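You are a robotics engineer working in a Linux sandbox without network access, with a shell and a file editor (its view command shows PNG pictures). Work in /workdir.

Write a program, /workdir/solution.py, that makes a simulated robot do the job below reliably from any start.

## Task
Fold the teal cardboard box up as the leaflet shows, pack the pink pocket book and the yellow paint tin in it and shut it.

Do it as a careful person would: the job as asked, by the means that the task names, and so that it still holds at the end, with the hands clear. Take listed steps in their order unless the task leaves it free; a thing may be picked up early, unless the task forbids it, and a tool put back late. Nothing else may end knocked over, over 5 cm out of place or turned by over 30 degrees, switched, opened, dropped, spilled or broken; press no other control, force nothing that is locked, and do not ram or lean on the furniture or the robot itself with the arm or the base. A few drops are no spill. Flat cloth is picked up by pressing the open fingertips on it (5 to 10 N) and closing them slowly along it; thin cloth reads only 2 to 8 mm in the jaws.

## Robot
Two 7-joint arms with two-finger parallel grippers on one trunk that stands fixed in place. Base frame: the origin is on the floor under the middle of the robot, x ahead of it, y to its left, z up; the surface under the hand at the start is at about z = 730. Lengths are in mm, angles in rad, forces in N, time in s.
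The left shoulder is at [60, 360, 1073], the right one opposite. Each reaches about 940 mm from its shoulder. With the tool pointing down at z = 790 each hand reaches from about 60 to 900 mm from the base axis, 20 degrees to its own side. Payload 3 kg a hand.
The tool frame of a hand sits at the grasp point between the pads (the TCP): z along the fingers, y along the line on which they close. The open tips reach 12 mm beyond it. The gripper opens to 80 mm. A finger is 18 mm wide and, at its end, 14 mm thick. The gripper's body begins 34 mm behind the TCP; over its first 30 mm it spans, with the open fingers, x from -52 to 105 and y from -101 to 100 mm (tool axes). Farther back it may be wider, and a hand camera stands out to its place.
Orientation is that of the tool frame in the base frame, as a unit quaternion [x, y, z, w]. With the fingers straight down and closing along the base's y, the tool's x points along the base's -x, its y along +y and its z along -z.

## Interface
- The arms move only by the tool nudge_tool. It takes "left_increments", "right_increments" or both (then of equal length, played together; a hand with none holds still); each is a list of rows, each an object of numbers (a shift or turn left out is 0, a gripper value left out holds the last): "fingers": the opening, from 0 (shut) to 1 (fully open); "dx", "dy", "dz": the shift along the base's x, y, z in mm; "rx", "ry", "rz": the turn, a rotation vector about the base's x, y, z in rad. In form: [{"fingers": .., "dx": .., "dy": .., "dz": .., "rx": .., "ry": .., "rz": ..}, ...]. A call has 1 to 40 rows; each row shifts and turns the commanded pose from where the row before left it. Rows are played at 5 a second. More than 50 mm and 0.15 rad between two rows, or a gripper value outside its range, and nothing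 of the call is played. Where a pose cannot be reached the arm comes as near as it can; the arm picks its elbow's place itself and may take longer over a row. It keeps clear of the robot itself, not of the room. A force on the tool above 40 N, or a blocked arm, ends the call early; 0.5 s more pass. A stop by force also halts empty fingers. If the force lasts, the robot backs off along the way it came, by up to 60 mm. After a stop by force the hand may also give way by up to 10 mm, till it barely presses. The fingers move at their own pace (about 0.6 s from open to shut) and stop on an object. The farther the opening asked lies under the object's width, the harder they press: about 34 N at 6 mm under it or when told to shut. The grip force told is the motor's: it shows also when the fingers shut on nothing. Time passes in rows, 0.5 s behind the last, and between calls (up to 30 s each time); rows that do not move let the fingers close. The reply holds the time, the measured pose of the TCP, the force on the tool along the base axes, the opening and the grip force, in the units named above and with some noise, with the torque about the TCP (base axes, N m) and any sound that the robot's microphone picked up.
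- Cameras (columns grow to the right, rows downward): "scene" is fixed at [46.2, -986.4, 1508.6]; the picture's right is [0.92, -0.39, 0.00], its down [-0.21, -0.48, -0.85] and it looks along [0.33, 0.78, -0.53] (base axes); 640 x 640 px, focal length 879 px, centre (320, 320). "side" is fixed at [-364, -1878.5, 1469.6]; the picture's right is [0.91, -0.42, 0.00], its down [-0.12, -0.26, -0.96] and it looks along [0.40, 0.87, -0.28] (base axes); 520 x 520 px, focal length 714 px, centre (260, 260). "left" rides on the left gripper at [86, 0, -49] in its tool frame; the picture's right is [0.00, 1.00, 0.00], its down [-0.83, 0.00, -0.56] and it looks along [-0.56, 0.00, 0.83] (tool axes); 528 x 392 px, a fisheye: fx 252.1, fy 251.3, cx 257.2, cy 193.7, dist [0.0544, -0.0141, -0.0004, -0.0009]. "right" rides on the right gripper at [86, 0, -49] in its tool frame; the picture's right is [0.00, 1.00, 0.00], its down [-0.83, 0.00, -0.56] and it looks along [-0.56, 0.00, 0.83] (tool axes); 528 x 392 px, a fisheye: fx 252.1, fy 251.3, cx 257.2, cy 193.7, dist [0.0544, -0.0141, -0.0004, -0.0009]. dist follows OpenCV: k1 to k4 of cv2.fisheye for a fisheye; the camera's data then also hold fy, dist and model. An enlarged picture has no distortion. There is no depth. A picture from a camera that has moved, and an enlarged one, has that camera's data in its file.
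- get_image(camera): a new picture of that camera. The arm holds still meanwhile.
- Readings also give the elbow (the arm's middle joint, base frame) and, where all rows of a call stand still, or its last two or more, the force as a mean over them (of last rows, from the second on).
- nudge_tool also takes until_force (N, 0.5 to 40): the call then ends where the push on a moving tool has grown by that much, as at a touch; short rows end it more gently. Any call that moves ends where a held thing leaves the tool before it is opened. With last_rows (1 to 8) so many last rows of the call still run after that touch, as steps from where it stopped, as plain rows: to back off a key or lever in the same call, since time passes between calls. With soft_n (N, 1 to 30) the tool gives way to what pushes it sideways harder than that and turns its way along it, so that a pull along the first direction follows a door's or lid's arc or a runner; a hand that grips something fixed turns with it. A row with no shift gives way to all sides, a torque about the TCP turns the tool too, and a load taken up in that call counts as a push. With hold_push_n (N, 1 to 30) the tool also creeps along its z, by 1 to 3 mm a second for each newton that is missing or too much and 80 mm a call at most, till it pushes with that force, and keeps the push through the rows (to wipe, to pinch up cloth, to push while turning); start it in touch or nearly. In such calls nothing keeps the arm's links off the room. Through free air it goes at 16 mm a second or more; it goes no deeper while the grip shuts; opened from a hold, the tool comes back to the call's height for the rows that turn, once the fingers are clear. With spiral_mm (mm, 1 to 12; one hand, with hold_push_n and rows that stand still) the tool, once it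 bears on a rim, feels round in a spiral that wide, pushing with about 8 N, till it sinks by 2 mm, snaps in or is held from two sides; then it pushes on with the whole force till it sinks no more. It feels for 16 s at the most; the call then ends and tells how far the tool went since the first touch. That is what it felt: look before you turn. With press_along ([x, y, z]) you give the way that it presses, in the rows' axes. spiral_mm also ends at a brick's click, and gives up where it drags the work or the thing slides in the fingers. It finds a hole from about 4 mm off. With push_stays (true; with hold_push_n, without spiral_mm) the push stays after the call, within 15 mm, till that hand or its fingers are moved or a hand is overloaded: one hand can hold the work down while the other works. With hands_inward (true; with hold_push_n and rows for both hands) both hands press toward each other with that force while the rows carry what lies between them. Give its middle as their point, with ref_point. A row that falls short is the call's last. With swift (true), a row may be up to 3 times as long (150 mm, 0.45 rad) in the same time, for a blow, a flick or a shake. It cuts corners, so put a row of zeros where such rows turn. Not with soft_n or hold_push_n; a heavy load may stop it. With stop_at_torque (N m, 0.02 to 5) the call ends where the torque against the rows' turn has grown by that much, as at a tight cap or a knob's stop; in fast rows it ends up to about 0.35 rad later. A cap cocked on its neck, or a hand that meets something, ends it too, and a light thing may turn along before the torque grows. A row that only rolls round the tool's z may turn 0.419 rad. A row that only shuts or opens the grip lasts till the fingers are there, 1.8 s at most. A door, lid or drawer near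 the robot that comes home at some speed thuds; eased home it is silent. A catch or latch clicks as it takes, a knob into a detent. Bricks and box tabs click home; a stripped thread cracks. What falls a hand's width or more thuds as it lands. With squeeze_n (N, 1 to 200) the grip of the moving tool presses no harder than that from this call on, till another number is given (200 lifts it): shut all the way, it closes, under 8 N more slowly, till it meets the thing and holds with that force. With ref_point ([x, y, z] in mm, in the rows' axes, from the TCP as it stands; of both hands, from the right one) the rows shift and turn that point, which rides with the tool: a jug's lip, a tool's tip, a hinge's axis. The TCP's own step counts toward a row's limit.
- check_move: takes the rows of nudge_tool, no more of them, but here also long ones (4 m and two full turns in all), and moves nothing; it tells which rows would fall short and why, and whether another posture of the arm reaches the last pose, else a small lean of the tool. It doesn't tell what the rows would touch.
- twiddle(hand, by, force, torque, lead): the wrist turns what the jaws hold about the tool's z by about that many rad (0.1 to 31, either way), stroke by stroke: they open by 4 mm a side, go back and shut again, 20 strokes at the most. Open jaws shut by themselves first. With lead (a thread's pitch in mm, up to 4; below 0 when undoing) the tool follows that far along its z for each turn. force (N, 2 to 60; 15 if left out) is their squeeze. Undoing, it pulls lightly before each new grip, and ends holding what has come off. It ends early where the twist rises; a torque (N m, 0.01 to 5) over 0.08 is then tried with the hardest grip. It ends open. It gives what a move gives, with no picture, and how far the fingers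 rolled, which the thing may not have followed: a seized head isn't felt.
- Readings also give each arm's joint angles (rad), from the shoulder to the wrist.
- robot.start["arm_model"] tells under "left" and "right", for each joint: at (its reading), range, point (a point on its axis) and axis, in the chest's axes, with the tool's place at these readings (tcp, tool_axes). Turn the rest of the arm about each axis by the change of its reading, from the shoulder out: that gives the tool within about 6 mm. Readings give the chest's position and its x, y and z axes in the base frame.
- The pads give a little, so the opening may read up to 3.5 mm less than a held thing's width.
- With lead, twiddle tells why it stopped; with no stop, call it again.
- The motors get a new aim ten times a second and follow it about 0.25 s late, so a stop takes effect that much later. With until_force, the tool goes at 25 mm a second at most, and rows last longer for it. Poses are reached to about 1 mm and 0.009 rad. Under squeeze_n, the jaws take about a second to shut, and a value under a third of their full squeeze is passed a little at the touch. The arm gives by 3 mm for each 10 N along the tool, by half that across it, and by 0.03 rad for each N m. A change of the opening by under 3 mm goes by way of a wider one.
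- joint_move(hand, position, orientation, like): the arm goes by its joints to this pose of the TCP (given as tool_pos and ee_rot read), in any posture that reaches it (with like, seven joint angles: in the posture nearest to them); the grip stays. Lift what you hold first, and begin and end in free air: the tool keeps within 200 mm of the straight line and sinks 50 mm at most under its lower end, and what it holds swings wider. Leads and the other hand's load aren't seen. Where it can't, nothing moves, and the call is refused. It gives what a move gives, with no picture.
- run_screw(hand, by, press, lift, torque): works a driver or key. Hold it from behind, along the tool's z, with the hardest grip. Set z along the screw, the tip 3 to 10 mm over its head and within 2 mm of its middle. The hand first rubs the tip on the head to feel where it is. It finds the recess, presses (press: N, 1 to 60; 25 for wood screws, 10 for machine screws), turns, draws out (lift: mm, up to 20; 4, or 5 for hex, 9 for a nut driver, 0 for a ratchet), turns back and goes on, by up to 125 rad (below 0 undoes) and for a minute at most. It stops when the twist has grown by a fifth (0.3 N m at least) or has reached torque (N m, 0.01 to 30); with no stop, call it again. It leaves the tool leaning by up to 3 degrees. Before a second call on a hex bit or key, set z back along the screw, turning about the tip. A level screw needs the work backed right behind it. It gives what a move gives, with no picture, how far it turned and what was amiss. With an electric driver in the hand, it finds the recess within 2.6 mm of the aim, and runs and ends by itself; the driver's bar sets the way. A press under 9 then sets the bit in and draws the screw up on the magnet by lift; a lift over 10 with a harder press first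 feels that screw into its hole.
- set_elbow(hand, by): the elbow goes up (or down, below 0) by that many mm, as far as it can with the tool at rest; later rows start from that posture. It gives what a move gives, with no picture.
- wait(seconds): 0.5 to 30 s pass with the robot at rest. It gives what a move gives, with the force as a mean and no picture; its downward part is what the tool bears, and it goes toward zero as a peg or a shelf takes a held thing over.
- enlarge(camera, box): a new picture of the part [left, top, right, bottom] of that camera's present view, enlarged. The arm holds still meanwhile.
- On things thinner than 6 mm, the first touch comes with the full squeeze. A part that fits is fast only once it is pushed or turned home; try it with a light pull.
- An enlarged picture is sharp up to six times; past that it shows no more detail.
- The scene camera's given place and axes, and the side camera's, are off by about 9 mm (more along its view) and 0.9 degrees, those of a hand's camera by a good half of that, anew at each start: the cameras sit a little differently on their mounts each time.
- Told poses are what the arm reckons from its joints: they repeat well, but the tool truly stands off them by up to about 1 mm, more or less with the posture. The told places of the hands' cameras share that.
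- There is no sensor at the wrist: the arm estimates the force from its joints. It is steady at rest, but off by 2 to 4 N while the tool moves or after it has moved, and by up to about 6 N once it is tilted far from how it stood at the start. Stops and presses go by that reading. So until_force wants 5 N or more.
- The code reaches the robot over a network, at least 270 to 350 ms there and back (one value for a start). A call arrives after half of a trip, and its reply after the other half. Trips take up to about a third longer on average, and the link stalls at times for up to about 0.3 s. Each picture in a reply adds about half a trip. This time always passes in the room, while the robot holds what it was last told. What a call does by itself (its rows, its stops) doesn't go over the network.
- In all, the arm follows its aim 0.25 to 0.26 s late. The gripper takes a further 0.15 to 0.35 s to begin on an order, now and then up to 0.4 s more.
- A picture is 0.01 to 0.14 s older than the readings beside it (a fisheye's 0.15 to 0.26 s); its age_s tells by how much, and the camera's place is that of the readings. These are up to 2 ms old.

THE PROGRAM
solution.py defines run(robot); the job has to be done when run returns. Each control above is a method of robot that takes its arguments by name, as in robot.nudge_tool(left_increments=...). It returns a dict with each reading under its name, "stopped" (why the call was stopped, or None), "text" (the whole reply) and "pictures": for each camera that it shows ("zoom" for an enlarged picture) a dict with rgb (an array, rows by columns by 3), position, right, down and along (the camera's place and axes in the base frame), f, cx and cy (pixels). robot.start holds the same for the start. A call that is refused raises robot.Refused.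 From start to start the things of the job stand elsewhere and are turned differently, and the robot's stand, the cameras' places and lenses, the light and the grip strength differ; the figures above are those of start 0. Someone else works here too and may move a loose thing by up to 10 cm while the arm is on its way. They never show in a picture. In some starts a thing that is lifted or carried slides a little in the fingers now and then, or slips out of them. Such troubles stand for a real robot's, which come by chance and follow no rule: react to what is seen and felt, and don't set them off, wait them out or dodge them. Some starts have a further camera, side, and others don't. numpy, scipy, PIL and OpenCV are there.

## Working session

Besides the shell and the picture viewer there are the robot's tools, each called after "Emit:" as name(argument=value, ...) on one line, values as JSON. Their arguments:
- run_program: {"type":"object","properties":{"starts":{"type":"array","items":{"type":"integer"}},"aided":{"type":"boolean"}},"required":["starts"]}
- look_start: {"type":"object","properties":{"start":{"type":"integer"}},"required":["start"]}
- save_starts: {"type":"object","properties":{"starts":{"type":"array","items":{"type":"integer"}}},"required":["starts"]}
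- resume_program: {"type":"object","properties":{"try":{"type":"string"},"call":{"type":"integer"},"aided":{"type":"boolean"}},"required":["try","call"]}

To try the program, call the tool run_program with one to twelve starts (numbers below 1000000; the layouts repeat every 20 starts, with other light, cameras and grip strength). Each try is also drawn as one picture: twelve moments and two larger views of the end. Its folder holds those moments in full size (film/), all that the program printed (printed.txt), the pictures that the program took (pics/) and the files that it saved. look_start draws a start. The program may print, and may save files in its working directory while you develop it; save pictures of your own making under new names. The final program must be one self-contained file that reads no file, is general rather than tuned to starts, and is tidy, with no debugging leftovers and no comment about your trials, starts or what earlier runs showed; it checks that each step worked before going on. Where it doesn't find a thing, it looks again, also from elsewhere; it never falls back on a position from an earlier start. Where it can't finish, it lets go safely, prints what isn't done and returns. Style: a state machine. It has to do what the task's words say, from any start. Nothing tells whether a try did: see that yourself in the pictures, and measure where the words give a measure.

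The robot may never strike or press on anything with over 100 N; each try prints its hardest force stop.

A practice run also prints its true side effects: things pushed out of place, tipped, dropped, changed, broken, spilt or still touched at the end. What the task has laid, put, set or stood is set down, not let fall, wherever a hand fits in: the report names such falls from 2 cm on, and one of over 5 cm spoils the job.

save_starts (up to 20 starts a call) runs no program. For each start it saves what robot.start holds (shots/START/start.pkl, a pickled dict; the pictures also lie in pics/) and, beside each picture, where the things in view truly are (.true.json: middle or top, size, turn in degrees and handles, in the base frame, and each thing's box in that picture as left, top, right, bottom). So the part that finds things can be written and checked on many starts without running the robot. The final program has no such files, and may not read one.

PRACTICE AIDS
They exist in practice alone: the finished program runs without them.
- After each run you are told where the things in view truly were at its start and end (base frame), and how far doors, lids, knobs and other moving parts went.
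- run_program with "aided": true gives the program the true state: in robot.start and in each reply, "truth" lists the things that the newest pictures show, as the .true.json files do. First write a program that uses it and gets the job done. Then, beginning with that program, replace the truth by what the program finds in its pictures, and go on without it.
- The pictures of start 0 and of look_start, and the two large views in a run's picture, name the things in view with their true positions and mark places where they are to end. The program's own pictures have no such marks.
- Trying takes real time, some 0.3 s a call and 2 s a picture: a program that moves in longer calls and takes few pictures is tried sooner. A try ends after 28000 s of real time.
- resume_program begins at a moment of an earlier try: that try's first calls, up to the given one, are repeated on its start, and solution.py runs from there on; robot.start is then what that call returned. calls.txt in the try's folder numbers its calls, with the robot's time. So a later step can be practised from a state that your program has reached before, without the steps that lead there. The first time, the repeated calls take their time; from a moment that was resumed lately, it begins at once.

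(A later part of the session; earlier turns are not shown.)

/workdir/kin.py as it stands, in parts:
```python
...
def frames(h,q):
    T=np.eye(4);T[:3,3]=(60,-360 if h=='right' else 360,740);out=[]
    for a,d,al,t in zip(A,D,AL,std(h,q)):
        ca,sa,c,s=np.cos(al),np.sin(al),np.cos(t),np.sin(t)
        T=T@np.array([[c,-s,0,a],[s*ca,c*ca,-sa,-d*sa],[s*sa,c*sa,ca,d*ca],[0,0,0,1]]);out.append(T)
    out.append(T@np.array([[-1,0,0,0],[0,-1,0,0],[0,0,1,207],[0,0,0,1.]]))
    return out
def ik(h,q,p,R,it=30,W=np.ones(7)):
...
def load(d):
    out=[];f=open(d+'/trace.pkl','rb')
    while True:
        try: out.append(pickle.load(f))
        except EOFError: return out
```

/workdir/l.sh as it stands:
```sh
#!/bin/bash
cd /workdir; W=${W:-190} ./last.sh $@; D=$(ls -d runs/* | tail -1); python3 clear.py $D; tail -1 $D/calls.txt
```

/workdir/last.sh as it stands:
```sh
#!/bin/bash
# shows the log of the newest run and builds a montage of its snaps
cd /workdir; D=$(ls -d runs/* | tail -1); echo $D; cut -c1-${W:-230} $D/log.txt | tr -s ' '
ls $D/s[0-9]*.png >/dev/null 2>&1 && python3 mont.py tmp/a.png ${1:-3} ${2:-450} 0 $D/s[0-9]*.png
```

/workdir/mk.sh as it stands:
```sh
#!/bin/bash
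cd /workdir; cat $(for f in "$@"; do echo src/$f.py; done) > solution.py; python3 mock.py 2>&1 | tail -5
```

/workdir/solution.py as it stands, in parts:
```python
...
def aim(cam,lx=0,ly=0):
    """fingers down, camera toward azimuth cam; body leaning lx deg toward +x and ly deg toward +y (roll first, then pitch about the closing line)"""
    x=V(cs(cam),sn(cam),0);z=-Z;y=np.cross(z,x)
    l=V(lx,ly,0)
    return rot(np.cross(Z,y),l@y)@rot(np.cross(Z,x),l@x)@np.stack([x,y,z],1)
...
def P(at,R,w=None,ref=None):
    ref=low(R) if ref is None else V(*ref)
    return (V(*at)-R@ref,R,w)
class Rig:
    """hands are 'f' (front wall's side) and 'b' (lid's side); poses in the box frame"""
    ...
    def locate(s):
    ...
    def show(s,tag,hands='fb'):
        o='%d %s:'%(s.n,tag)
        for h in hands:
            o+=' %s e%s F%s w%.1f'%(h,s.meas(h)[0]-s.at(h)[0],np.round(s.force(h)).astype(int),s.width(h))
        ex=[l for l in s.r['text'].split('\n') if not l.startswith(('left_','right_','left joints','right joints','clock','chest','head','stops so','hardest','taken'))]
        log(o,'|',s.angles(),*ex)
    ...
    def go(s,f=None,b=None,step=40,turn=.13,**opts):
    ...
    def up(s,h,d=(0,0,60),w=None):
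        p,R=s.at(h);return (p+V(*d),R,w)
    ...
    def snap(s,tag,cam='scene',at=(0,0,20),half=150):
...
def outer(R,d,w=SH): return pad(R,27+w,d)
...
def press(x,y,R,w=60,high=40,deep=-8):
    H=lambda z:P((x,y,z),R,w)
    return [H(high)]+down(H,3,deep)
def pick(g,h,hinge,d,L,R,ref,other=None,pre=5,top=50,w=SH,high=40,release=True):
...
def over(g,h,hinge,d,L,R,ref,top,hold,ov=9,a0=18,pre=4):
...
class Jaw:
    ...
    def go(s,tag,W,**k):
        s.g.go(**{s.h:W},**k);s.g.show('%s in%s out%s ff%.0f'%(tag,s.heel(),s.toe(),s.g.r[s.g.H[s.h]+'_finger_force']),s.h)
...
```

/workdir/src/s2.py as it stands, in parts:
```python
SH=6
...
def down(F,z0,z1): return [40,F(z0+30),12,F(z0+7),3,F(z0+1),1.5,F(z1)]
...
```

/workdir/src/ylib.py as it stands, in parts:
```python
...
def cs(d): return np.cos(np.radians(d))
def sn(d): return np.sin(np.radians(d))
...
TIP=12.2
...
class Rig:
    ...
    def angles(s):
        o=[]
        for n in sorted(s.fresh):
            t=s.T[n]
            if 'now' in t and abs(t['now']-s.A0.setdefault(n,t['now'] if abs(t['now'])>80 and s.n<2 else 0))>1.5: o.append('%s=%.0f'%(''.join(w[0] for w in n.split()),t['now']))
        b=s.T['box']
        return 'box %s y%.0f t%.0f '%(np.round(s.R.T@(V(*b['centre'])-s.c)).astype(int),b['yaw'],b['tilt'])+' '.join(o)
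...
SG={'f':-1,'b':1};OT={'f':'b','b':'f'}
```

View /workdir/tmp/a.png

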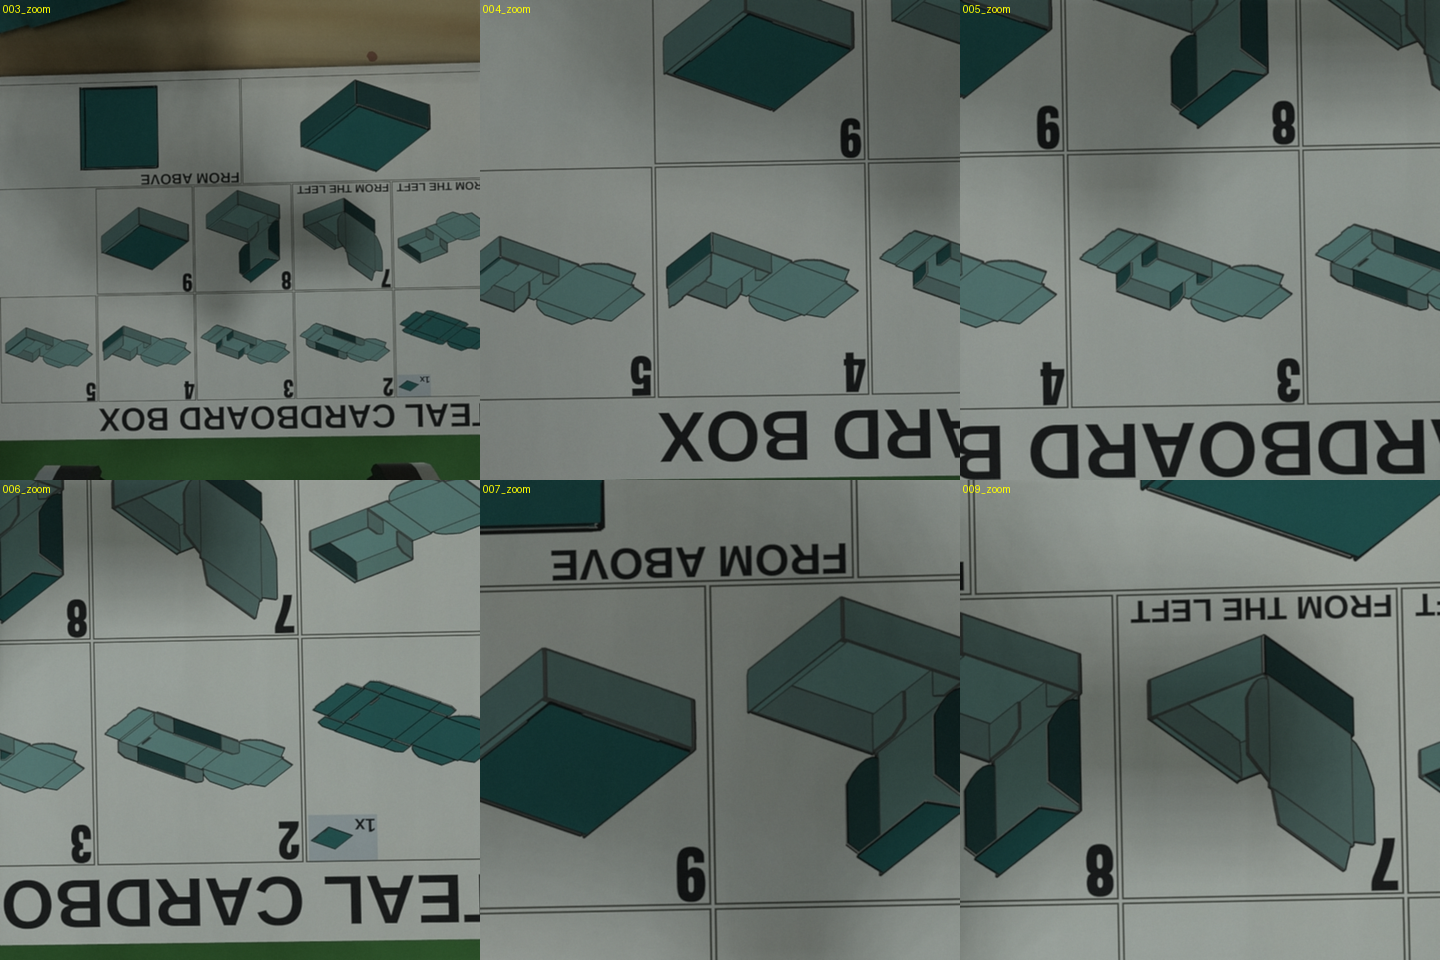

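```bash
cd /workdir; python3 - <<'E'
from kin import *
import glob,re
def J(h,q):
    F=frames(h,q);T=F[-1]
    return np.array([np.r_[np.cross(f[:3,2],T[:3,3]-f[:3,3])/1000,f[:3,2]] for f in F[:7]]).T
allv=[];st=[]
for d in sorted(glob.glob('runs/*')):
    try: tr=load(d)
    except Exception: continue
    for i,(n,k,r) in enumerate(tr):
        if 'left_width' not in r: continue
        if r.get('stopped') and 'force' in str(r['stopped']) and 'until_force' not in k:
            h=re.search(r'\((\w+) hand\)',r['text'])[1]
            st.append(np.linalg.svd(J(h,r[h+'_joint angles']))[1][-1])
            row=int(re.search(r'row (\d+)',r['text'])[1]);rows=k[h+'_increments']
            w=rows[row-1];w0=rows[max(0,row-2)]
            print(d[5:8],i+1,h[0],'%.3f'%st[-1],'row',row,'/',len(rows),np.round([w0.get(a,0) for a in('dx','dy','dz')],1),np.round([w.get(a,0) for a in('dx','dy','dz')],1),'z',r[h+'_tool_pos'][2],r[h+'_force'],r[h+'_width'],round(w.get('fingers',-1)*80,1))
        else: allv+=[np.linalg.svd(J(h,r[h+'_joint angles']))[1][-1] for h in('left','right')]
print(np.percentile(allv,[5,25,50,75,95]))
E
```

```text
015 3 l 0.166 row 3 / 4 [  0.   0. -10.] [0. 0. 0.] z 748.1 [1.6, 1.4, -0.3] 0.0 0.0
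023 6 r 0.118 row 11 / 11 [ 4.4  0.2 -2.4] [ 4.   0.2 -3. ] z 779.3 [-1.4, -0.1, 0.8] 50.4 30.0
028 2 l 0.197 row 17 / 17 [0. 0. 0.] [0. 0. 0.] z 747.3 [1.2, 2.0, -0.6] 60.0 60.0Traceback (most recent call last):
  File "<stdin>", line 15, in <module>
KeyError: 'left_increments'
```

```bash
cd /workdir; python3 - <<'E'
from kin import *
import glob,re
for d in sorted(glob.glob('runs/*')):
    try: tr=load(d)
    except Exception: continue
    prev=None
    for i,(n,k,r) in enumerate(tr):
        if 'left_width' not in r: continue
        if r.get('stopped') and 'force' in str(r['stopped']) and 'until_force' not in k and prev:
            h=re.search(r'\((\w+) hand\)',r['text'])[1]
            row=int(re.search(r'row (\d+)',r['text'])[1]);rows=k.get(h+'_increments',[{}]*40)
            w=rows[row-1];w0=rows[max(0,row-2)]
            bx=lambda r:np.array([t['centre'] for t in r['truth'] if t['name']=='teal cardboard box'][0])
            print(d[5:8],i+1,h[0],'row',row,'/',len(rows),np.round([w0.get(a,0) for a in('dx','dy','dz')],1),np.round([w.get(a,0) for a in('dx','dy','dz')],1),'z',r[h+'_tool_pos'][2],prev[h+'_force'],r[h+'_width'],round(w.get('fingers',-1)*80,1),bx(r)-bx(prev),[x for x in k if 'incr' not in x])
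        prev=r
E
```

```text
015 3 l row 3 / 4 [  0.   0. -10.] [0. 0. 0.] z 748.1 [1.0, 3.3, 0.4] 0.0 0.0 [ 1.  0. -1.] []
023 6 r row 11 / 11 [ 4.4  0.2 -2.4] [ 4.   0.2 -3. ] z 779.3 [-3.8, -0.1, -1.0] 50.4 30.0 [23.  4.  1.] []
028 2 l row 17 / 17 [0. 0. 0.] [0. 0. 0.] z 747.3 [-0.3, 1.3, 0.6] 60.0 60.0 [2. 0. 0.] []
030 3 l row 1 / 40 [0 0 0] [0 0 0] z 747.3 [-1.2, 3.8, 15.2] 60.0 -80 [3. 1. 0.] []
031 2 r row 11 / 16 [6.  0.3 0. ] [6.  0.3 0. ] z 745.4 [0.1, 0.3, 2.1] 5.8 0.0 [2. 0. 1.] []
032 11 r row 1 / 1 [4.  0.2 0. ] [4.  0.2 0. ] z 745.5 [-5.1, 0.8, 9.2] 7.7 0.0 [1. 0. 0.] []
034 2 r row 16 / 16 [2.  0.2 0. ] [2.  0.2 0. ] z 747.5 [-0.6, 0.0, 0.6] 13.9 0.0 [5. 1. 1.] []
038 7 r row 15 / 15 [1.4 0.1 0.4] [1.4 0.1 0.4] z 743.1 [1.0, -0.1, 0.5] 6.0 6.0 [1. 0. 0.] []
039 3 r row 11 / 13 [1.7 0.2 0. ] [1.3 0.1 0.4] z 743.2 [-0.6, 0.1, 0.6] 6.0 6.0 [0. 0. 0.] []
039 6 r row 11 / 15 [1.7 0.2 0. ] [1.4 0.1 0.4] z 743.2 [-0.1, 0.7, 0.5] 6.0 6.0 [0. 0. 0.] []
039 9 r row 11 / 13 [1.7 0.2 0. ] [1.3 0.1 0.4] z 742.5 [-0.6, 1.4, -1.5] 6.0 6.0 [1. 0. 0.] []
039 12 r row 11 / 15 [1.7 0.2 0. ] [1.4 0.1 0.4] z 742.4 [-0.1, -0.2, 0.6] 6.0 6.0 [0. 0. 0.] []
039 15 r row 8 / 13 [ 0.   0.  -1.5] [1.7 0.2 0. ] z 742.4 [0.1, -1.1, -0.6] 6.0 6.0 [0. 0. 0.] []
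039 18 r row 11 / 15 [1.7 0.2 0. ] [1.4 0.1 0.4] z 742.3 [0.2, 0.1, -0.4] 6.0 6.0 [0. 0. 0.] []
039 21 r row 12 / 13 [1.3 0.1 0.4] [1.3 0.1 0.4] z 742.5 [-0.6, 0.9, 1.0] 6.0 6.0 [0. 0. 0.] []
039 24 r row 15 / 15 [1.4 0.1 0.4] [1.4 0.1 0.4] z 742.6 [-0.8, 1.1, 0.8] 5.8 6.0 [ 3. -1.  0.] []
039 44 r row 12 / 13 [1.3 0.2 0.4] [1.3 0.2 0.4] z 742.8 [0.1, 0.2, 0.1] 6.0 6.0 [1. 1. 0.] []
040 46 r row 12 / 15 [1.7 0.2 0. ] [1.2 0.2 0.2] z 743.0 [0.6, -0.4, 1.9] 6.0 6.0 [0. 0. 0.] []
043 27 r row 7 / 10 [ -0.6  -0.1 -11.5] [0. 0. 0.] z 782.5 [-0.1, 0.4, 1.7] 13.9 0.0 [ 1.  0. -1.] []
050 8 l row 2 / 2 [-2.9 -0.2  2.2] [-2.3 -0.2 -1. ] z 759.6 [1.7, 2.2, 11.4] 56.9 55.0 [-2. -1.  0.] ['squeeze_n']
051 6 l row 3 / 3 [-0.8 -0.1  1.6] [-0.9 -0.1  1.5] z 752.3 [-5.0, 3.6, 19.7] 70.6 48.0 [ 3. -2.  0.] []
052 47 l row 17 / 18 [-0.9 -0.1  1.1] [-0.9 -0.1  1.1] z 762.8 [-0.3, 4.4, 10.6] 77.0 78.0 [-6.  3.  0.] []
052 71 l row 4 / 8 [ 1.8  0.2 -2.7] [ 1.6  0.2 -2.8] z 759.5 [-2.4, 5.4, 27.0] 76.3 78.0 [-3.  1. -1.] []
052 91 l row 8 / 8 [-1.1 -0.1 -3. ] [-0.9 -0.1 -3.1] z 745.6 [-2.2, 3.0, 10.9] 77.8 78.0 [0. 1. 0.] []
```

```bash
cd /workdir; cat > mock.py <<'E'
"""dry run of solution.py against a kinematic stand-in, to catch Python errors and arm conflicts"""
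import sys,os,pickle,runpy,glob,json,numpy as np
from scipy.spatial.transform import Rotation as Rot
sys.path.insert(0,'/workdir')
import kin,clear
st=pickle.load(open('/workdir/shots/16/start.pkl','rb'))
tr=json.load(open('/workdir/shots/16/pics/000_scene.true.json'))['things']
st=dict(st,truth=tr)
if os.environ.get('FROM'):
    d,i=os.environ['FROM'].split(':');st.update(kin.load(glob.glob('/workdir/runs/%s*'%d)[0])[int(i)-1][2])
have={t['name'] for t in st['truth']}
for n in('left back ear','left lid wing','right lid wing'):
    if 'teal cardboard box '+n not in have: st['truth'].append({'name':'teal cardboard box '+n,'now':0,'pivot':[0,0,0]})
class R:
    class Refused(Exception): pass
    def __init__(s): s.start=st;s.s={k:v for k,v in s.start.items() if k!='pictures'};s.s.update(text='',stopped=None);s.t=0;s.n=0;s.out=[]
    def nudge_tool(s,**k):
        n=max(len(k.get(h+'_increments',[])) for h in('left','right'));best=(999,);s.n+=1
        for i in range(n):
            for h in('left','right'):
                if h+'_increments' not in k: continue
                w=k[h+'_increments'][i]
                s.s[h+'_tool_pos']=np.array(s.s[h+'_tool_pos'])+[w.get(a,0) for a in('dx','dy','dz')]
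                Q=Rot.from_rotvec([w.get(a,0) for a in('rx','ry','rz')])*Rot.from_quat(s.s[h+'_ee_rot']);s.s[h+'_ee_rot']=Q.as_quat()
                if 'fingers' in w: s.s[h+'_width']=80*w['fingers']
                s.s[h+'_joint angles'],e=kin.ik(h,s.s[h+'_joint angles'],s.s[h+'_tool_pos'],Q.as_matrix())
                if e>2e-3 and i==n-1: s.out.append('c%d %s unreachable'%(s.n,h))
            if i%3==2 or i==n-1: best=min(best,clear.gap(s.s['left_joint angles'],s.s['left_width'],s.s['right_joint angles'],s.s['right_width']))
        if best[0]<float(os.environ.get('GAP',25)): s.out.append('c%d %.0f %s/%s'%(s.n,*best))
        s.t+=.9+.2*n
        return dict(s.s)
    def wait(s,seconds): s.t+=seconds;s.n+=1;return dict(s.s)
    def get_image(s,camera): s.n+=1;return {'pictures':{camera:st['pictures'].get(camera,st['pictures']['scene'])},'text':'','stopped':None}
    def enlarge(s,camera,box): s.n+=1;return {'pictures':{'zoom':st['pictures']['scene']},'text':'','stopped':None}
os.makedirs('/tmp/mock',exist_ok=True);os.chdir('/tmp/mock')
r=R();runpy.run_path('/workdir/solution.py')['run'](r);print('mock ok, %.0f s'%r.t,'; '.join(r.out))
print(np.round(r.s['left_joint angles'],2).tolist(),np.round(r.s['right_joint angles'],2).tolist())
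E
FROM=048:12 ./mk.sh ylib s2 s3 e14; python3 - <<'E'
from kin import *
tr=load('runs/049_start16')
for i in(0,6,8): print(tr[i][2]['left_joint angles'],tr[i][2]['right_joint angles'],tr[i][2]['left_elbow'],tr[i][2]['right_elbow'])
E
cat > src/e17.py <<'E'
def run(robot):
    g=Rig(robot)
    g.go(f=P((-60,100,100),aim(-90,0,-8),36))
    for sx in(-1,1):
        g.locate();y=236
        R=aim(90,-5*sx,14)
        e,z0=pick(g,'b',(77.5*sx,y),sx*X,39.5,R,outer(R,-sx*X),press(0,146,aim(-90,0,-8),78,high=62))
        R=aim(90,0,14)
        over(g,'b',((77.5+e+1-39.5)*sx,y,z0),sx*X,39.5,R,outer(R,-sx*X),163,6)
        g.go(b=g.up('b',(0,0,30)));g.show('up')
    g.snap('end',at=(0,150,20))
E
FROM=049:7 GAP=45 ./mk.sh ylib s2 s3 e17
```

```text
mock ok, 105 s c7 3 bulge/wrist; c8 9 bulge/wrist; c9 3 bulge/wrist; c10 -7 bulge/wrist; c11 -1 bulge/wrist; c12 3 bulge/wrist; c13 -7 bulge/wrist; c14 -1 bulge/wrist; c15 3 bulge/wrist; c16 -7 bulge/wrist; c17 -1 bulge/wrist; c18 -16 bulge/wrist; c20 -16 bulge/wrist; c21 0 bulge/wrist; c22 11 bulge/wrist; c23 6 bulge/wrist; c24 3 bulge/wrist; c25 5 bulge/wrist; c26 6 bulge/wrist; c27 3 bulge/wrist; c28 5 bulge/wrist; c29 6 bulge/wrist; c30 3 bulge/wrist; c31 5 bulge/wrist; c32 -4 bulge/wrist; c34 -1 bulge/wrist; c35 7 bulge/wrist
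[-0.26, 0.55, 0.5, 2.27, 0.06, 0.31, -1.37] [0.26, 0.69, 0.61, 2.04, -0.59, 0.49, -0.4]
[-0.34, 0.288, 0.604, 2.536, 0.12, 0.3, -1.358] [0.106, 0.433, 0.346, 2.365, -0.386, 0.393, 0.691] [222.0, 367.2, 1356.9] [259.1, -311.0, 1327.1]
[-0.344, 0.288, 0.606, 2.534, 0.122, 0.302, -1.361] [0.314, 0.559, 0.675, 2.19, -0.572, 0.463, -0.25] [222.1, 368.2, 1357.1] [255.0, -242.1, 1307.1]
[-0.274, 0.59, 0.489, 2.452, 0.061, 0.093, -1.412] [0.384, 0.782, 0.564, 2.1, -0.621, 0.387, -0.271] [298.0, 386.0, 1295.1] [296.0, -216.9, 1248.1]
mock ok, 88 s c2 32 block/body; c3 31 block/body; c4 27 body/block; c5 28 body/block; c6 31 block/body; c7 27 body/block; c8 28 body/block; c9 31 block/body; c10 27 body/block; c11 28 body/block; c12 24 block/body; c14 26 block/body; c15 43 body/wrist; c16 0 bulge/wrist; c17 -1 bulge/wrist; c18 -0 bulge/wrist; c19 0 bulge/wrist; c20 -1 bulge/wrist; c21 -0 bulge/wrist; c22 0 bulge/wrist; c23 -1 bulge/wrist; c24 -0 bulge/wrist; c25 0 bulge/wrist; c26 3 bulge/wrist; c28 6 bulge/wrist; c29 21 bulge/wrist
[-0.19, 0.45, 0.45, 2.27, 0.11, 0.38, -1.37] [0.28, 0.88, 0.51, 1.89, -0.65, 0.45, -0.45]
```

```bash
cd /workdir; cat > src/e17.py <<'E'
def run(robot):
    g=Rig(robot)
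    lean={'f':-10,'b':14}
    g.go(f=P((60,100,110),aim(-90,0,-8),36),b=P((0,260,90),aim(90,0,14),36))
    for h,sx,y,yo in(('b',-1,236,148),('f',1,182,255)):
        g.locate();o=OT[h]
        R=aim(90*SG[h],-5*sx,lean[h])
        e,z0=pick(g,h,(77.5*sx,y),sx*X,39.5,R,outer(R,-sx*X),press(-25*sx,yo,aim(90*SG[o],0,lean[o]),70,high=62))
        R=aim(90*SG[h],0,lean[h])
        over(g,h,((77.5+e+1-39.5)*sx,y,z0),sx*X,39.5,R,outer(R,-sx*X),163,6)
        g.go(**{o:[4,g.up(o,(0,0,12)),40,g.up(o,(0,0,70))],h:g.up(h,(0,0,10))});g.show('up')
    g.snap('end',at=(0,150,20))
E
FROM=049:7 GAP=30 ./mk.sh ylib s2 s3 e17
```

```text
mock ok, 91 s c1 29 block/block; c12 25 block/body; c14 28 block/body; c18 27 block/body; c21 27 block/body; c24 27 block/body; c26 10 body/block; c28 14 block/body
[-0.37, 0.3, 0.7, 2.7, 0.3, 0.12, -1.47] [0.27, 1.0, 0.61, 1.46, -0.53, 0.75, -0.67]
```

Emit:
resume_program(try="049_start16", call=82, aided=true)

```text
start 16: the program ran to its end; ended at 277 s after 10 calls; force stops 1, the hardest at 42 N; side effects: none; picture: runs/053_start16/film.png
truly, at the start (base frame, mm): teal cardboard box middle [464.0, -48.0, 731.0], turned 3.0 degrees; pink pocket book middle [451.0, 388.0, 740.0], turned 88.0 degrees; teal cardboard box inside top [464.0, -47.0, 733.0], turned 3.0 degrees; yellow paint tin middle [569.0, 335.0, 739.0], turned -33.0 degrees; teal cardboard box right front ear middle [574.0, -145.0, 731.0], turned to -0.0 degrees (shut 90.0, open 0.0); teal cardboard box front wall middle [469.0, -149.0, 731.0], turned to -0.0 degrees (shut 90.0, open 0.0); teal cardboard box wall top middle [470.0, -176.0, 731.0], turned to -0.0 degrees (shut 90.0, open 0.0); teal cardboard box inner wall middle [472.0,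 -203.0, 731.0], turned to 0.0 degrees (shut 90.0, open 0.0); teal cardboard box right side middle [569.0, -43.0, 731.0], turned to -0.0 degrees (shut 90.0, open 0.0); teal cardboard box left front ear middle [364.0, -156.0, 731.0], turned to -0.0 degrees (shut 90.0, open 0.0); teal cardboard box left side middle [358.0, -54.0, 731.0], turned to -0.0 degrees (shut 90.0, open 0.0); teal cardboard box right back ear middle [564.0, 57.0, 731.0], turned to 0.0 degrees (shut 90.0, open 0.0); teal cardboard box back wall middle [459.0, 52.0, 731.0], turned to -0.0 degrees (shut 90.0, open 0.0); teal cardboard box lid flap middle [449.0, 239.0, 731.0], turned to 0.0 degrees (shut 90.0, open 0.0); box leaflet middle [810.0, -33.0, 863.0], turned -80.0 degrees; teal cardboard box lid middle [454.0, 148.0, 731.0], turned to 0.0 degrees (shut 90.0, open 0.0)
truly, at the end (base frame, mm): teal cardboard box middle [492.0, -46.0, 731.0], turned 5.0 degrees; pink pocket book middle [451.0, 388.0, 740.0], turned 88.0 degrees; teal cardboard box inside top [492.0, -45.0, 733.0], turned 5.0 degrees; yellow paint tin middle [569.0, 335.0, 739.0], turned -33.0 degrees; teal cardboard box right lid wing middle [571.0, 160.0, 732.0], turned to 0.2 degrees (shut 90.0, open 0.0); teal cardboard box lid flap middle [469.0, 240.0, 732.0], turned to 0.6 degrees (shut 90.0, open 0.0); teal cardboard box lid middle [476.0, 149.0, 731.0], turned to 0.0 degrees (shut 90.0, open 0.0); teal cardboard box left lid wing middle [400.0, 146.0, 750.0], turned to 93.2 degrees (shut 90.0, open 0.0); teal cardboard box right back ear middle [541.0, 33.0, 756.0], turned to 86.5 degrees (shut 90.0, open 0.0); teal cardboard box back wall middle [484.0, 54.0, 731.0], turned to -0.0 degrees (shut 90.0, open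 0.0); teal cardboard box left back ear middle [431.0, 24.0, 756.0], turned to 85.2 degrees (shut 90.0, open 0.0); teal cardboard box right side middle [574.0, -39.0, 756.0], turned to 89.1 degrees (shut 90.0, open 0.0); teal cardboard box left side middle [411.0, -53.0, 756.0], turned to 89.1 degrees (shut 90.0, open 0.0); box leaflet middle [812.0, -33.0, 863.0], turned -80.0 degrees; teal cardboard box right front ear middle [551.0, -115.0, 756.0], turned to 89.6 degrees (shut 90.0, open 0.0); teal cardboard box inner wall middle [498.0, -116.0, 756.0], turned to 92.0 degrees (shut 90.0, open 0.0)
truly, parts that move: teal cardboard box right front ear turns from 90 (shut) to 0 (open) degrees: -0 at the start, -0 to 89.6 on the way, 89.6 at the end; teal cardboard box front wall turns from 90 (shut) to 0 (open) degrees: -0 at the start, -0 to -0 on the way, -0 at the end; teal cardboard box wall top turns from 90 (shut) to 0 (open) degrees: -0 at the start, -0 to 87.1 on the way, 87.1 at the end; teal cardboard box inner wall turns from 90 (shut) to 0 (open) degrees: 0 at the start, 0 to 92 on the way, 92 at the end; teal cardboard box right side turns from 90 (shut) to 0 (open) degrees: -0 at the start, -0 to 89.1 on the way, 89.1 at the end; teal cardboard box left front ear turns from 90 (shut) to 0 (open) degrees: -0 at the start, -0 to 89.6 on the way, 89.6 at the end; teal cardboard box left side turns from 90 (shut) to 0 (open) degrees: -0 at the start, -0 to 89.1 on the way, 89.1 at the end; teal cardboard box right back ear turns from 90 (shut) to 0 (open) degrees: 0 at the start, 0 to 86.5 on the way, 86.5 at the end
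```

```bash
cd /workdir; ./l.sh
```

```text
runs/053_start16
3 edge: f e[ 1.7 0.2 10.6] F[-4 -4 22] w70.1 b e[-2.5 0.2 0.1] F[-3 3 2] w4.1 | box [1 1 2] y5 t0 iw=92 lbe=85 ls=89 rbe=86 rfe=90 rs=89 wt=87
z0 0.4 edge 37.0 0.3
4 picked: f e[ 3.8 0.2 10.8] F[ 1 -1 20] w70.1 b e[-3.1 0.5 -0.9] F[-6 4 1] w3.6 | box [2 1 2] y4 t0 iw=92 lbe=85 llw=40 ls=89 rbe=86 rfe=90 rs=89 wt=87
5 rest: f e[ 3.8 0.2 10.8] F[ 0 -2 21] w70.1 b e[ 0.2 -0.2 -0.1] F[2 3 0] w5.3 | box [2 1 2] y4 t0 iw=92 lbe=85 llw=16 ls=89 rbe=86 rfe=90 rs=89 wt=87
6 over: f e[ 3.8 0.4 10.8] F[ 1 -1 21] w70.1 b e[ 1.4 -0.6 1.6] F[0 1 3] w5.3 | box [2 2 2] y4 t0 iw=92 lbe=85 llw=157 ls=89 rbe=86 rfe=90 rs=89 wt=87
7 held: f e[ 3.8 0.4 10.8] F[ 1 -1 22] w70.1 b e[ 1.4 -0.6 1.4] F[1 1 3] w5.3 | box [2 2 2] y4 t0 iw=92 lbe=85 llw=158 ls=89 rbe=86 rfe=90 rs=89 wt=87
8 end: f e[ 3.8 0.4 10.8] F[ 2 -2 21] w70.1 b e[-0.8 -0.5 -0.5] F[1 1 0] w5.3 | box [2 2 2] y4 t0 iw=92 lbe=85 llw=93 ls=89 rbe=86 rfe=90 rs=89 wt=87
9 up: f e[ 0.1 -0.7 0. ] F[-1 0 1] w70.1 b e[-0.1 -0.4 -0.2] F[2 1 0] w5.3 | box [1 1 2] y5 t0 iw=92 lbe=85 llw=93 ls=89 rbe=86 rfe=90 rs=89 wt=87
10 STOP: f e[ 1.4 -1.1 6. ] F[0 0 0] w7.0 b e[ 7.2 0.2 24.6] F[ 2 2 -1] w71.0 | box [0 0 1] y5 t0 iw=92 lbe=85 llw=93 ls=89 rbe=86 rfe=90 rs=89 stopped in row 10 (left hand): the force on
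runs/053_start16 min 23 block body call 7 ['39 body body c10 stop']
92 277.2 s nudge_tool
```

```bash
cd /workdir; cat > src/e18.py <<'E'
def run(robot):
    g=Rig(robot)
    lean={'f':-10,'b':14}
    for h,sx,y,yo in(('f',1,182,255),):
        g.locate();o=OT[h]
        R=aim(90*SG[h],-6*sx,lean[h])
        e,z0=pick(g,h,(77.5*sx,y),sx*X,39.5,R,outer(R,-sx*X),press(-10*sx,yo,aim(90*SG[o],0,lean[o]),40,high=62))
        R=aim(90*SG[h],-4*sx,lean[h])
        over(g,h,((77.5+e+1-39.5)*sx,y,z0),sx*X,39.5,R,outer(R,-sx*X),163,6)
        g.go(**{o:[4,g.up(o,(0,0,12)),40,g.up(o,(0,0,70))],h:g.up(h,(0,0,10))});g.show('up')
    g.locate();R=aim(180,-6,-4)
    g.go(f=P((15,150,65),aim(-90,0,-8),40),b=[P((-30,320,80),aim(90),SH),P((-30,320,80),R,SH)])
    e,z0=pick(g,'b',(-30,267.6),Y,40,R,outer(R,-Y),press(15,150,aim(-90,0,-8),40,high=62))
    R=aim(180,-6,0)
    over(g,'b',(-30,267.6+e+1-40,z0),Y,40,R,outer(R,-Y),100,0)
    g.snap('end',at=(0,150,20))
E
FROM=053:9 GAP=30 ./mk.sh ylib s2 s3 e18
```

```text
mock ok, 83 s c1 22 body/block; c2 26 block/body; c3 16 block/body; c4 23 block/body; c5 25 block/body; c6 16 block/body; c7 23 block/body; c8 25 block/body; c9 16 block/body; c10 23 block/body; c11 10 body/block; c13 13 block/body; c14 16 block/body; c15 23 body/block; c16 28 body/block; c17 21 body/block; c18 12 body/block; c19 17 body/block; c20 21 body/block; c21 12 body/block; c22 17 body/block; c23 21 body/block; c24 12 body/block; c25 17 body/block; c26 2 body/wrist; c27 9 body/block
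[-0.11, 0.25, 0.2, 2.72, -0.76, 0.1, 0.92] [0.29, 0.91, 0.51, 1.83, -0.63, 0.48, -0.48]
```

```bash
cd /workdir; sed -i 's/press(15,150/press(10,142/; s/P((15,150,65)/P((10,142,65)/; s/outer(R,-Y),100,0/outer(R,-Y),90,0/' src/e18.py; FROM=053:9 GAP=12 ./mk.sh ylib s2 s3 e18
```

```text
mock ok, 83 s c11 10 body/block; c26 4 body/block
[-0.12, 0.25, 0.2, 2.72, -0.76, 0.1, 0.91] [0.28, 0.89, 0.51, 1.87, -0.64, 0.46, -0.47]
```

Emit:
resume_program(try="053_start16", call=91, aided=true)

```text
start 16: the program ran to its end; ended at 327 s after 17 calls; force stops 0; side effects: bx lid is still touched; picture: runs/054_start16/film.png
truly, at the start (base frame, mm): teal cardboard box middle [464.0, -48.0, 731.0], turned 3.0 degrees; pink pocket book middle [451.0, 388.0, 740.0], turned 88.0 degrees; teal cardboard box inside top [464.0, -47.0, 733.0], turned 3.0 degrees; yellow paint tin middle [569.0, 335.0, 739.0], turned -33.0 degrees; teal cardboard box right front ear middle [574.0, -145.0, 731.0], turned to -0.0 degrees (shut 90.0, open 0.0); teal cardboard box front wall middle [469.0, -149.0, 731.0], turned to -0.0 degrees (shut 90.0, open 0.0); teal cardboard box wall top middle [470.0, -176.0, 731.0], turned to -0.0 degrees (shut 90.0, open 0.0); teal cardboard box inner wall middle [472.0, -203.0, 731.0], turned to 0.0 degrees (shut 90.0, open 0.0); teal cardboard box right side middle [569.0, -43.0, 731.0], turned to -0.0 degrees (shut 90.0, open 0.0); teal cardboard box left front ear middle [364.0, -156.0, 731.0], turned to -0.0 degrees (shut 90.0, open 0.0); teal cardboard box left side middle [358.0, -54.0, 731.0], turned to -0.0 degrees (shut 90.0, open 0.0); teal cardboard box right back ear middle [564.0, 57.0, 731.0], turned to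 0.0 degrees (shut 90.0, open 0.0); teal cardboard box back wall middle [459.0, 52.0, 731.0], turned to -0.0 degrees (shut 90.0, open 0.0); teal cardboard box lid flap middle [449.0, 239.0, 731.0], turned to 0.0 degrees (shut 90.0, open 0.0); box leaflet middle [810.0, -33.0, 863.0], turned -80.0 degrees; teal cardboard box lid middle [454.0, 148.0, 731.0], turned to 0.0 degrees (shut 90.0, open 0.0)
truly, at the end (base frame, mm): teal cardboard box middle [491.0, -47.0, 732.0], turned 4.0 degrees; pink pocket book middle [451.0, 388.0, 740.0], turned 88.0 degrees; teal cardboard box inside top [491.0, -46.0, 733.0], turned 4.0 degrees; yellow paint tin middle [569.0, 335.0, 739.0], turned -33.0 degrees; teal cardboard box lid middle [477.0, 149.0, 731.0], turned to 0.2 degrees (shut 90.0, open 0.0); teal cardboard box back wall middle [484.0, 53.0, 731.0], turned to -0.1 degrees (shut 90.0, open 0.0); teal cardboard box lid flap middle [471.0, 234.0, 745.0], turned to 43.8 degrees (shut 90.0, open 0.0); teal cardboard box right lid wing middle [553.0, 157.0, 750.0], turned to 92.8 degrees (shut 90.0, open 0.0); teal cardboard box right back ear middle [540.0, 31.0, 756.0], turned to 86.5 degrees (shut 90.0, open 0.0); teal cardboard box left back ear middle [431.0, 24.0, 756.0], turned to 85.2 degrees (shut 90.0, open 0.0); teal cardboard box left lid wing middle [401.0, 146.0, 750.0], turned to 93.0 degrees (shut 90.0, open 0.0); teal cardboard box right side middle [573.0, -41.0, 756.0], turned to 89.0 degrees (shut 90.0, open 0.0); teal cardboard box left side middle [409.0, -53.0, 756.0], turned to 89.0 degrees (shut 90.0, open 0.0); teal cardboard box inner wall middle [496.0, -117.0, 756.0], turned to 92.0 degrees (shut 90.0, open 0.0); teal cardboard box wall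 top middle [496.0, -121.0, 780.0], turned to 87.1 degrees (shut 90.0, open 0.0); teal cardboard box front wall middle [496.0, -124.0, 756.0], turned to 89.4 degrees (shut 90.0, open 0.0)
truly, parts that move: teal cardboard box right front ear turns from 90 (shut) to 0 (open) degrees: -0 at the start, -0 to 89.6 on the way, 89.6 at the end; teal cardboard box front wall turns from 90 (shut) to 0 (open) degrees: -0 at the start, -0 to 89.4 on the way, 89.4 at the end; teal cardboard box wall top turns from 90 (shut) to 0 (open) degrees: -0 at the start, -0 to 87.1 on the way, 87.1 at the end; teal cardboard box inner wall turns from 90 (shut) to 0 (open) degrees: 0 at the start, 0 to 92 on the way, 92 at the end; teal cardboard box right side turns from 90 (shut) to 0 (open) degrees: -0 at the start, -0 to 89.1 on the way, 89 at the end; teal cardboard box left front ear turns from 90 (shut) to 0 (open) degrees: -0 at the start, -0 to 89.6 on the way, 89.6 at the end; teal cardboard box left side turns from 90 (shut) to 0 (open) degrees: -0 at the start, -0 to 89.1 on the way, 89 at the end; teal cardboard box right back ear turns from 90 (shut) to 0 (open) degrees: 0 at the start, 0 to 86.5 on the way, 86.5 at the end
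```

```bash
cd /workdir; sed -i "s/abs(t\['now'\])>80 and s.n<2 else 0/abs(t['now'])>80 and s.n<4 else 0/" src/ylib.py; ./l.sh | sed 's/iw=92 lbe=85 //; s/ ls=89 rbe=86//; s/ rfe=90//; s/ rs=89 wt=87//'
```

```text
runs/054_start16
2 edge: f e[ 3.9 -0.6 2.4] F[9 2 2] w4.8 b e[ 0.6 0.2 10.8] F[-5 5 32] w40.3 | box [-1 -1 2] y4 t0 llw=93 rs=89
z0 0.4 edge 38.6 1.0
3 picked: f e[ 4.3 -1.7 2.2] F[ 9 -2 1] w5.3 b e[ 0.3 -0.2 10.8] F[-5 4 32] w40.3 | box [-3 -1 2] y4 t0 llw=93 rlw=45 rs=89
4 rest: f e[-0.1 0.5 0.3] F[0 1 0] w7.0 b e[ 0.4 -0.2 10.8] F[-5 4 32] w40.3 | box [-3 -1 2] y4 t0 llw=93 rlw=20 rs=89
5 over: f e[0.6 0.2 2.4] F[ 0 -1 6] w7.0 b e[ 0.5 -0.3 10.8] F[-5 4 32] w40.3 | box [-3 -1 2] y4 t0 llw=93 rlw=156
6 held: f e[0.7 0.2 2.1] F[ 1 -1 5] w6.7 b e[ 0.6 -0.3 10.8] F[-4 4 32] w40.3 | box [-3 -1 2] y4 t0 llw=93 rlw=157
7 end: f e[ 0.1 -0.2 0.1] F[0 0 1] w7.0 b e[ 0.7 -0.3 10.8] F[-4 3 31] w40.3 | box [-3 -1 2] y4 t0 llw=93 rlw=93 rs=89
8 up: f e[ 1. 0.5 -0.2] F[0 1 0] w7.0 b e[ 0.3 0.2 -0.5] F[ 3 0 -1] w40.3 | box [-3 -1 2] y4 t0 llw=93 rlw=93 rs=89
11 edge: f e[ 0.4 0.9 10.5] F[-6 -6 26] w40.3 b e[-0.4 4.6 0.5] F[ 1 12 0] w4.3 | box [1 0 2] y4 t0 fw=89 llw=93 rlw=93
z0 0.3 edge 39.6 0.5
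12 picked: f e[ 0.4 0.9 10.5] F[-6 -6 25] w40.3 b e[-0.4 3.8 1.6] F[ 0 12 3] w4.6 | box [1 0 2] y4 t0 fw=89 llw=93 ls=89 lf=47 rbe=86 rlw=93
13 rest: f e[ 0.5 0.9 10.5] F[-6 -6 26] w40.3 b e[-0.7 0.2 1. ] F[0 1 0] w6.5 | box [1 0 2] y4 t0 fw=89 llw=93 ls=89 lf=21 rbe=86 rlw=93
14 over: f e[ 0.6 1. 10.5] F[-5 -7 25] w40.3 b e[-0.6 1. 0.6] F[ 1 4 -2] w6.0 | box [1 0 2] y4 t0 fw=89 llw=93 ls=89 lf=89 rbe=86 rlw=93
15 end: f e[ 0.7 1. 10.6] F[-4 -5 25] w40.3 b e[-0.5 0.6 1.3] F[1 1 0] w6.5 | box [1 0 2] y4 t0 fw=89 llw=93 ls=89 lf=44 rbe=86 rlw=93
runs/054_start16 min 6 body block call 14 []
108 326.9 s enlarge
```

```bash
cd /workdir; cat > src/e19.py <<'E'
def run(robot):
    g=Rig(robot)
    R=aim(90,0,3);W=30;x=-25
    g.go(b=[g.up('b',(0,10,20)),P((x,320,70),R,W)])
    def F(y,z,x=x): return P((x,y,z),R,W,(-9,0,TIP))
    def at(a,H,L,ov=9,p=0,**k):
        if a<87: return F(H[0]+(L-p)*cs(a)+1.5*sn(a),max(2.5,H[1]+(L-p)*sn(a)-1.5*cs(a)-ov),**k)
        return F(H[0]+(L-ov)*cs(a)+1.5*sn(a),H[1]+(L-ov)*sn(a)-1.5*cs(a),**k)
    H=(267.6,1.5)
    g.go(b=[at(44,H,40,p=-8),3,at(44,H,40),40]+[at(a,H,40) for a in np.linspace(50,170,18)]);g.show('over')
    g.wait(10)
    g.go(b=[at(a,H,40) for a in np.linspace(160,80,8)]+[F(276,20,0),8,F(276,4,0)],f=[4,g.up('f',(0,0,12)),40,g.up('f',(0,0,80)),P((0,-73,85),aim(-90,0,-15),50)]);g.show('rest')
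    Rf=aim(-90,0,-15)
    g.go(f=down(lambda z:P((0,-73,z),Rf,50),51,45));g.show('hold')
    H=(76.7,1.5)
    def arc(a,p): return F(76.7+(192.4-p)*cs(a),4+(192.4-p)*sn(a)-min(a,6),0)
    g.go(b=[2,arc(0,3.5)]);g.show('pre')
    g.go(b=[arc(a,3.5) for a in np.linspace(1,20,12)]);g.show('20')
    g.go(b=[arc(a,3.5) for a in np.linspace(22,40,7)]);g.show('40')
    g.snap('end',at=(0,100,60),half=200)
E
FROM=054:15 GAP=30 ./mk.sh ylib s2 s3 e19
```

```text
mock ok, 33 s c2 13 block/block; c4 19 block/block
[-0.7, 0.24, 1.03, 2.57, -0.38, 0.45, -0.85] [-0.39, 0.6, 0.72, 2.41, -0.53, 0.25, -0.9]
```

Emit:
resume_program(try="054_start16", call=106, aided=true)

```text
start 16: the program ran to its end; ended at 352 s after 5 calls; force stops 1, the hardest at 44 N; side effects: bx roll is still touched; picture: runs/055_start16/film.png
truly, at the start (base frame, mm): teal cardboard box middle [464.0, -48.0, 731.0], turned 3.0 degrees; pink pocket book middle [451.0, 388.0, 740.0], turned 88.0 degrees; teal cardboard box inside top [464.0, -47.0, 733.0], turned 3.0 degrees; yellow paint tin middle [569.0, 335.0, 739.0], turned -33.0 degrees; teal cardboard box right front ear middle [574.0, -145.0, 731.0], turned to -0.0 degrees (shut 90.0, open 0.0); teal cardboard box front wall middle [469.0, -149.0, 731.0], turned to -0.0 degrees (shut 90.0, open 0.0); teal cardboard box wall top middle [470.0, -176.0, 731.0], turned to -0.0 degrees (shut 90.0, open 0.0); teal cardboard box inner wall middle [472.0, -203.0, 731.0], turned to 0.0 degrees (shut 90.0, open 0.0); teal cardboard box right side middle [569.0, -43.0, 731.0], turned to -0.0 degrees (shut 90.0, open 0.0); teal cardboard box left front ear middle [364.0, -156.0, 731.0], turned to -0.0 degrees (shut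 90.0, open 0.0); teal cardboard box left side middle [358.0, -54.0, 731.0], turned to -0.0 degrees (shut 90.0, open 0.0); teal cardboard box right back ear middle [564.0, 57.0, 731.0], turned to 0.0 degrees (shut 90.0, open 0.0); teal cardboard box back wall middle [459.0, 52.0, 731.0], turned to -0.0 degrees (shut 90.0, open 0.0); teal cardboard box lid flap middle [449.0, 239.0, 731.0], turned to 0.0 degrees (shut 90.0, open 0.0); box leaflet middle [810.0, -33.0, 863.0], turned -80.0 degrees; teal cardboard box lid middle [454.0, 148.0, 731.0], turned to 0.0 degrees (shut 90.0, open 0.0)
truly, at the end (base frame, mm): teal cardboard box middle [492.0, -50.0, 731.0], turned 4.0 degrees; pink pocket book middle [451.0, 388.0, 740.0], turned 88.0 degrees; yellow paint tin middle [569.0, 335.0, 739.0], turned -33.0 degrees; teal cardboard box wall top middle [497.0, -123.0, 779.0], turned to 94.2 degrees (shut 90.0, open 0.0); teal cardboard box lid flap middle [473.0, 213.0, 751.0], turned to 100.8 degrees (shut 90.0, open 0.0); teal cardboard box inner wall middle [497.0, -119.0, 755.0], turned to 84.9 degrees (shut 90.0, open 0.0); teal cardboard box front wall middle [498.0, -126.0, 756.0], turned to 89.6 degrees (shut 90.0, open 0.0); teal cardboard box lid middle [478.0, 146.0, 732.0], turned to 0.0 degrees (shut 90.0, open 0.0); teal cardboard box left side middle [411.0, -56.0, 756.0], turned to 89.8 degrees (shut 90.0, open 0.0); teal cardboard box right side middle [573.0, -44.0, 756.0], turned to 89.8 degrees (shut 90.0, open 0.0); teal cardboard box right lid wing middle [553.0, 154.0, 750.0], turned to 92.8 degrees (shut 90.0, open 0.0); teal cardboard box left lid wing middle [402.0, 143.0, 750.0], turned to 93.0 degrees (shut 90.0, open 0.0); teal cardboard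 box right back ear middle [541.0, 29.0, 756.0], turned to 86.5 degrees (shut 90.0, open 0.0); teal cardboard box left back ear middle [432.0, 21.0, 756.0], turned to 85.2 degrees (shut 90.0, open 0.0); teal cardboard box back wall middle [485.0, 51.0, 732.0], turned to -0.0 degrees (shut 90.0, open 0.0); box leaflet middle [812.0, -33.0, 863.0], turned -80.0 degrees
truly, parts that move: teal cardboard box right front ear turns from 90 (shut) to 0 (open) degrees: -0 at the start, -0 to -0 on the way, -0 at the end; teal cardboard box front wall turns from 90 (shut) to 0 (open) degrees: -0 at the start, -0 to 89.6 on the way, 89.6 at the end; teal cardboard box wall top turns from 90 (shut) to 0 (open) degrees: -0 at the start, -0 to 94.2 on the way, 94.2 at the end; teal cardboard box inner wall turns from 90 (shut) to 0 (open) degrees: 0 at the start, 0 to 92 on the way, 84.9 at the end; teal cardboard box right side turns from 90 (shut) to 0 (open) degrees: -0 at the start, -0 to 89.8 on the way, 89.8 at the end; teal cardboard box left front ear turns from 90 (shut) to 0 (open) degrees: -0 at the start, -0 to -0 on the way, -0 at the end; teal cardboard box left side turns from 90 (shut) to 0 (open) degrees: -0 at the start, -0 to 89.8 on the way, 89.8 at the end; teal cardboard box right back ear turns from 90 (shut) to 0 (open) degrees: 0 at the start, 0 to 86.5 on the way, 86.5 at the end
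```

```bash
cd /workdir; cat > m.sh <<'E'
#!/bin/bash
cd /workdir; W=260 ./l.sh $@ | sed -E 's/ (iw|lbe|ls|rbe|rfe|lfe|rs|wt|fw)=(8[5-9]|9[0-2])//g'
E
chmod +x m.sh; ./m.sh
```

```text
runs/055_start16
2 over: f e[0.1 0.1 0. ] F[-4 -4 25] w40.3 b e[0.5 0.1 1.3] F[3 3 3] w30.5 | box [0 0 2] y4 t0 
4 rest: f e[ -0.5 -0.6 -10.4] F[0 1 0] w49.9 b e[ 1. -0.4 -0.5] F[ 1 2 -1] w30.5 | box [ 1 -3 2] y4 t0 lf=101
5 STOP: f e[ 0.8 -0.3 5.9] F[ 1 -1 5] w49.9 b e[ 1. -0.2 -0.1] F[1 2 0] w30.5 | box [ 1 -3 2] y4 t0 lf=101 wt=94 stopped in row 10 (right hand): the force on the tool passed its limit at 44 N (the readings are from after the stop); the commanded pose
runs/055_start16 min 12 block block call 3 ['271 block block c5 stop']
111 352.1 s nudge_tool
```

```bash
cd /workdir; sed -i "s/k=re.search(r'stopped in row (\\\\d+).\*held thing',r\['text'\])/k=re.search(r'stopped in row (\\\\d+).*(held thing|passed its limit)',r['text'])/" src/ylib.py; grep -n "held thing" src/ylib.py
sed -i "s/abs(t\['now'\]-s.A0.setdefault(n,t\['now'\] if abs(t\['now'\])>80 and s.n<4 else 0))>1.5/abs(t['now'])>.5/" src/ylib.py
cat > src/e20.py <<'E'
def run(robot):
    g=Rig(robot)
    R=aim(90,0,3);W=30;x=0
    def F(y,z,x=x): return P((x,y,z),R,W,(-9,0,TIP))
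    Rf=aim(-90,0,-15)
    g.go(f=down(lambda z:P((0,-73,z),Rf,50),51,46));g.show('hold')
    def arc(a,p): return F(76.7+(192.4-p)*cs(a),4+(192.4-p)*sn(a)-min(a,6),0)
    g.go(b=[2,arc(0,3.5)]);g.show('pre')
    g.go(b=[arc(a,3.5) for a in np.linspace(1,20,12)]);g.show('20')
    g.go(b=[arc(a,3.5) for a in np.linspace(22,40,7)]);g.show('40')
    g.go(b=[arc(a,np.interp(a,(40,70),(3.5,9))) for a in np.linspace(44,90,12)]);g.show('90')
    def lid(a,r=132): return F(76.7+r*cs(a)+1.5*sn(a),49.4+r*sn(a)-1.5*cs(a))
    g.go(b=[lid(a) for a in np.linspace(94,120,6)]);g.show('120')
    g.go(f=[4,g.up('f',(0,0,10)),20,g.up('f',(0,-30,25)),40,g.up('f',(-150,-100,60))]);g.show('f off')
    for a in(135,150,160,166,172,177,180,182):
        g.go(b=lid(a),step=8);g.show(str(a),'b')
        if a==160: g.snap('160',at=(0,0,40),half=130)
    g.go(b=[4,g.up('b',(0,0,15)),40,g.up('b',(0,50,100))]);g.show('off')
    g.wait(10);g.show('later')
    g.snap('end',at=(0,0,40),half=130)
E
FROM=055:4 GAP=30 ./mk.sh ylib s2 s3 e20
```

```text
99:            k=re.search(r'stopped in row (\d+).*(held thing|passed its limit)',r['text'])
mock ok, 43 s 
[-0.09, 0.56, 0.86, 2.07, -0.57, 0.74, -0.37] [-1.67, 0.37, 1.76, 2.99, -0.43, 0.24, -1.12]
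```

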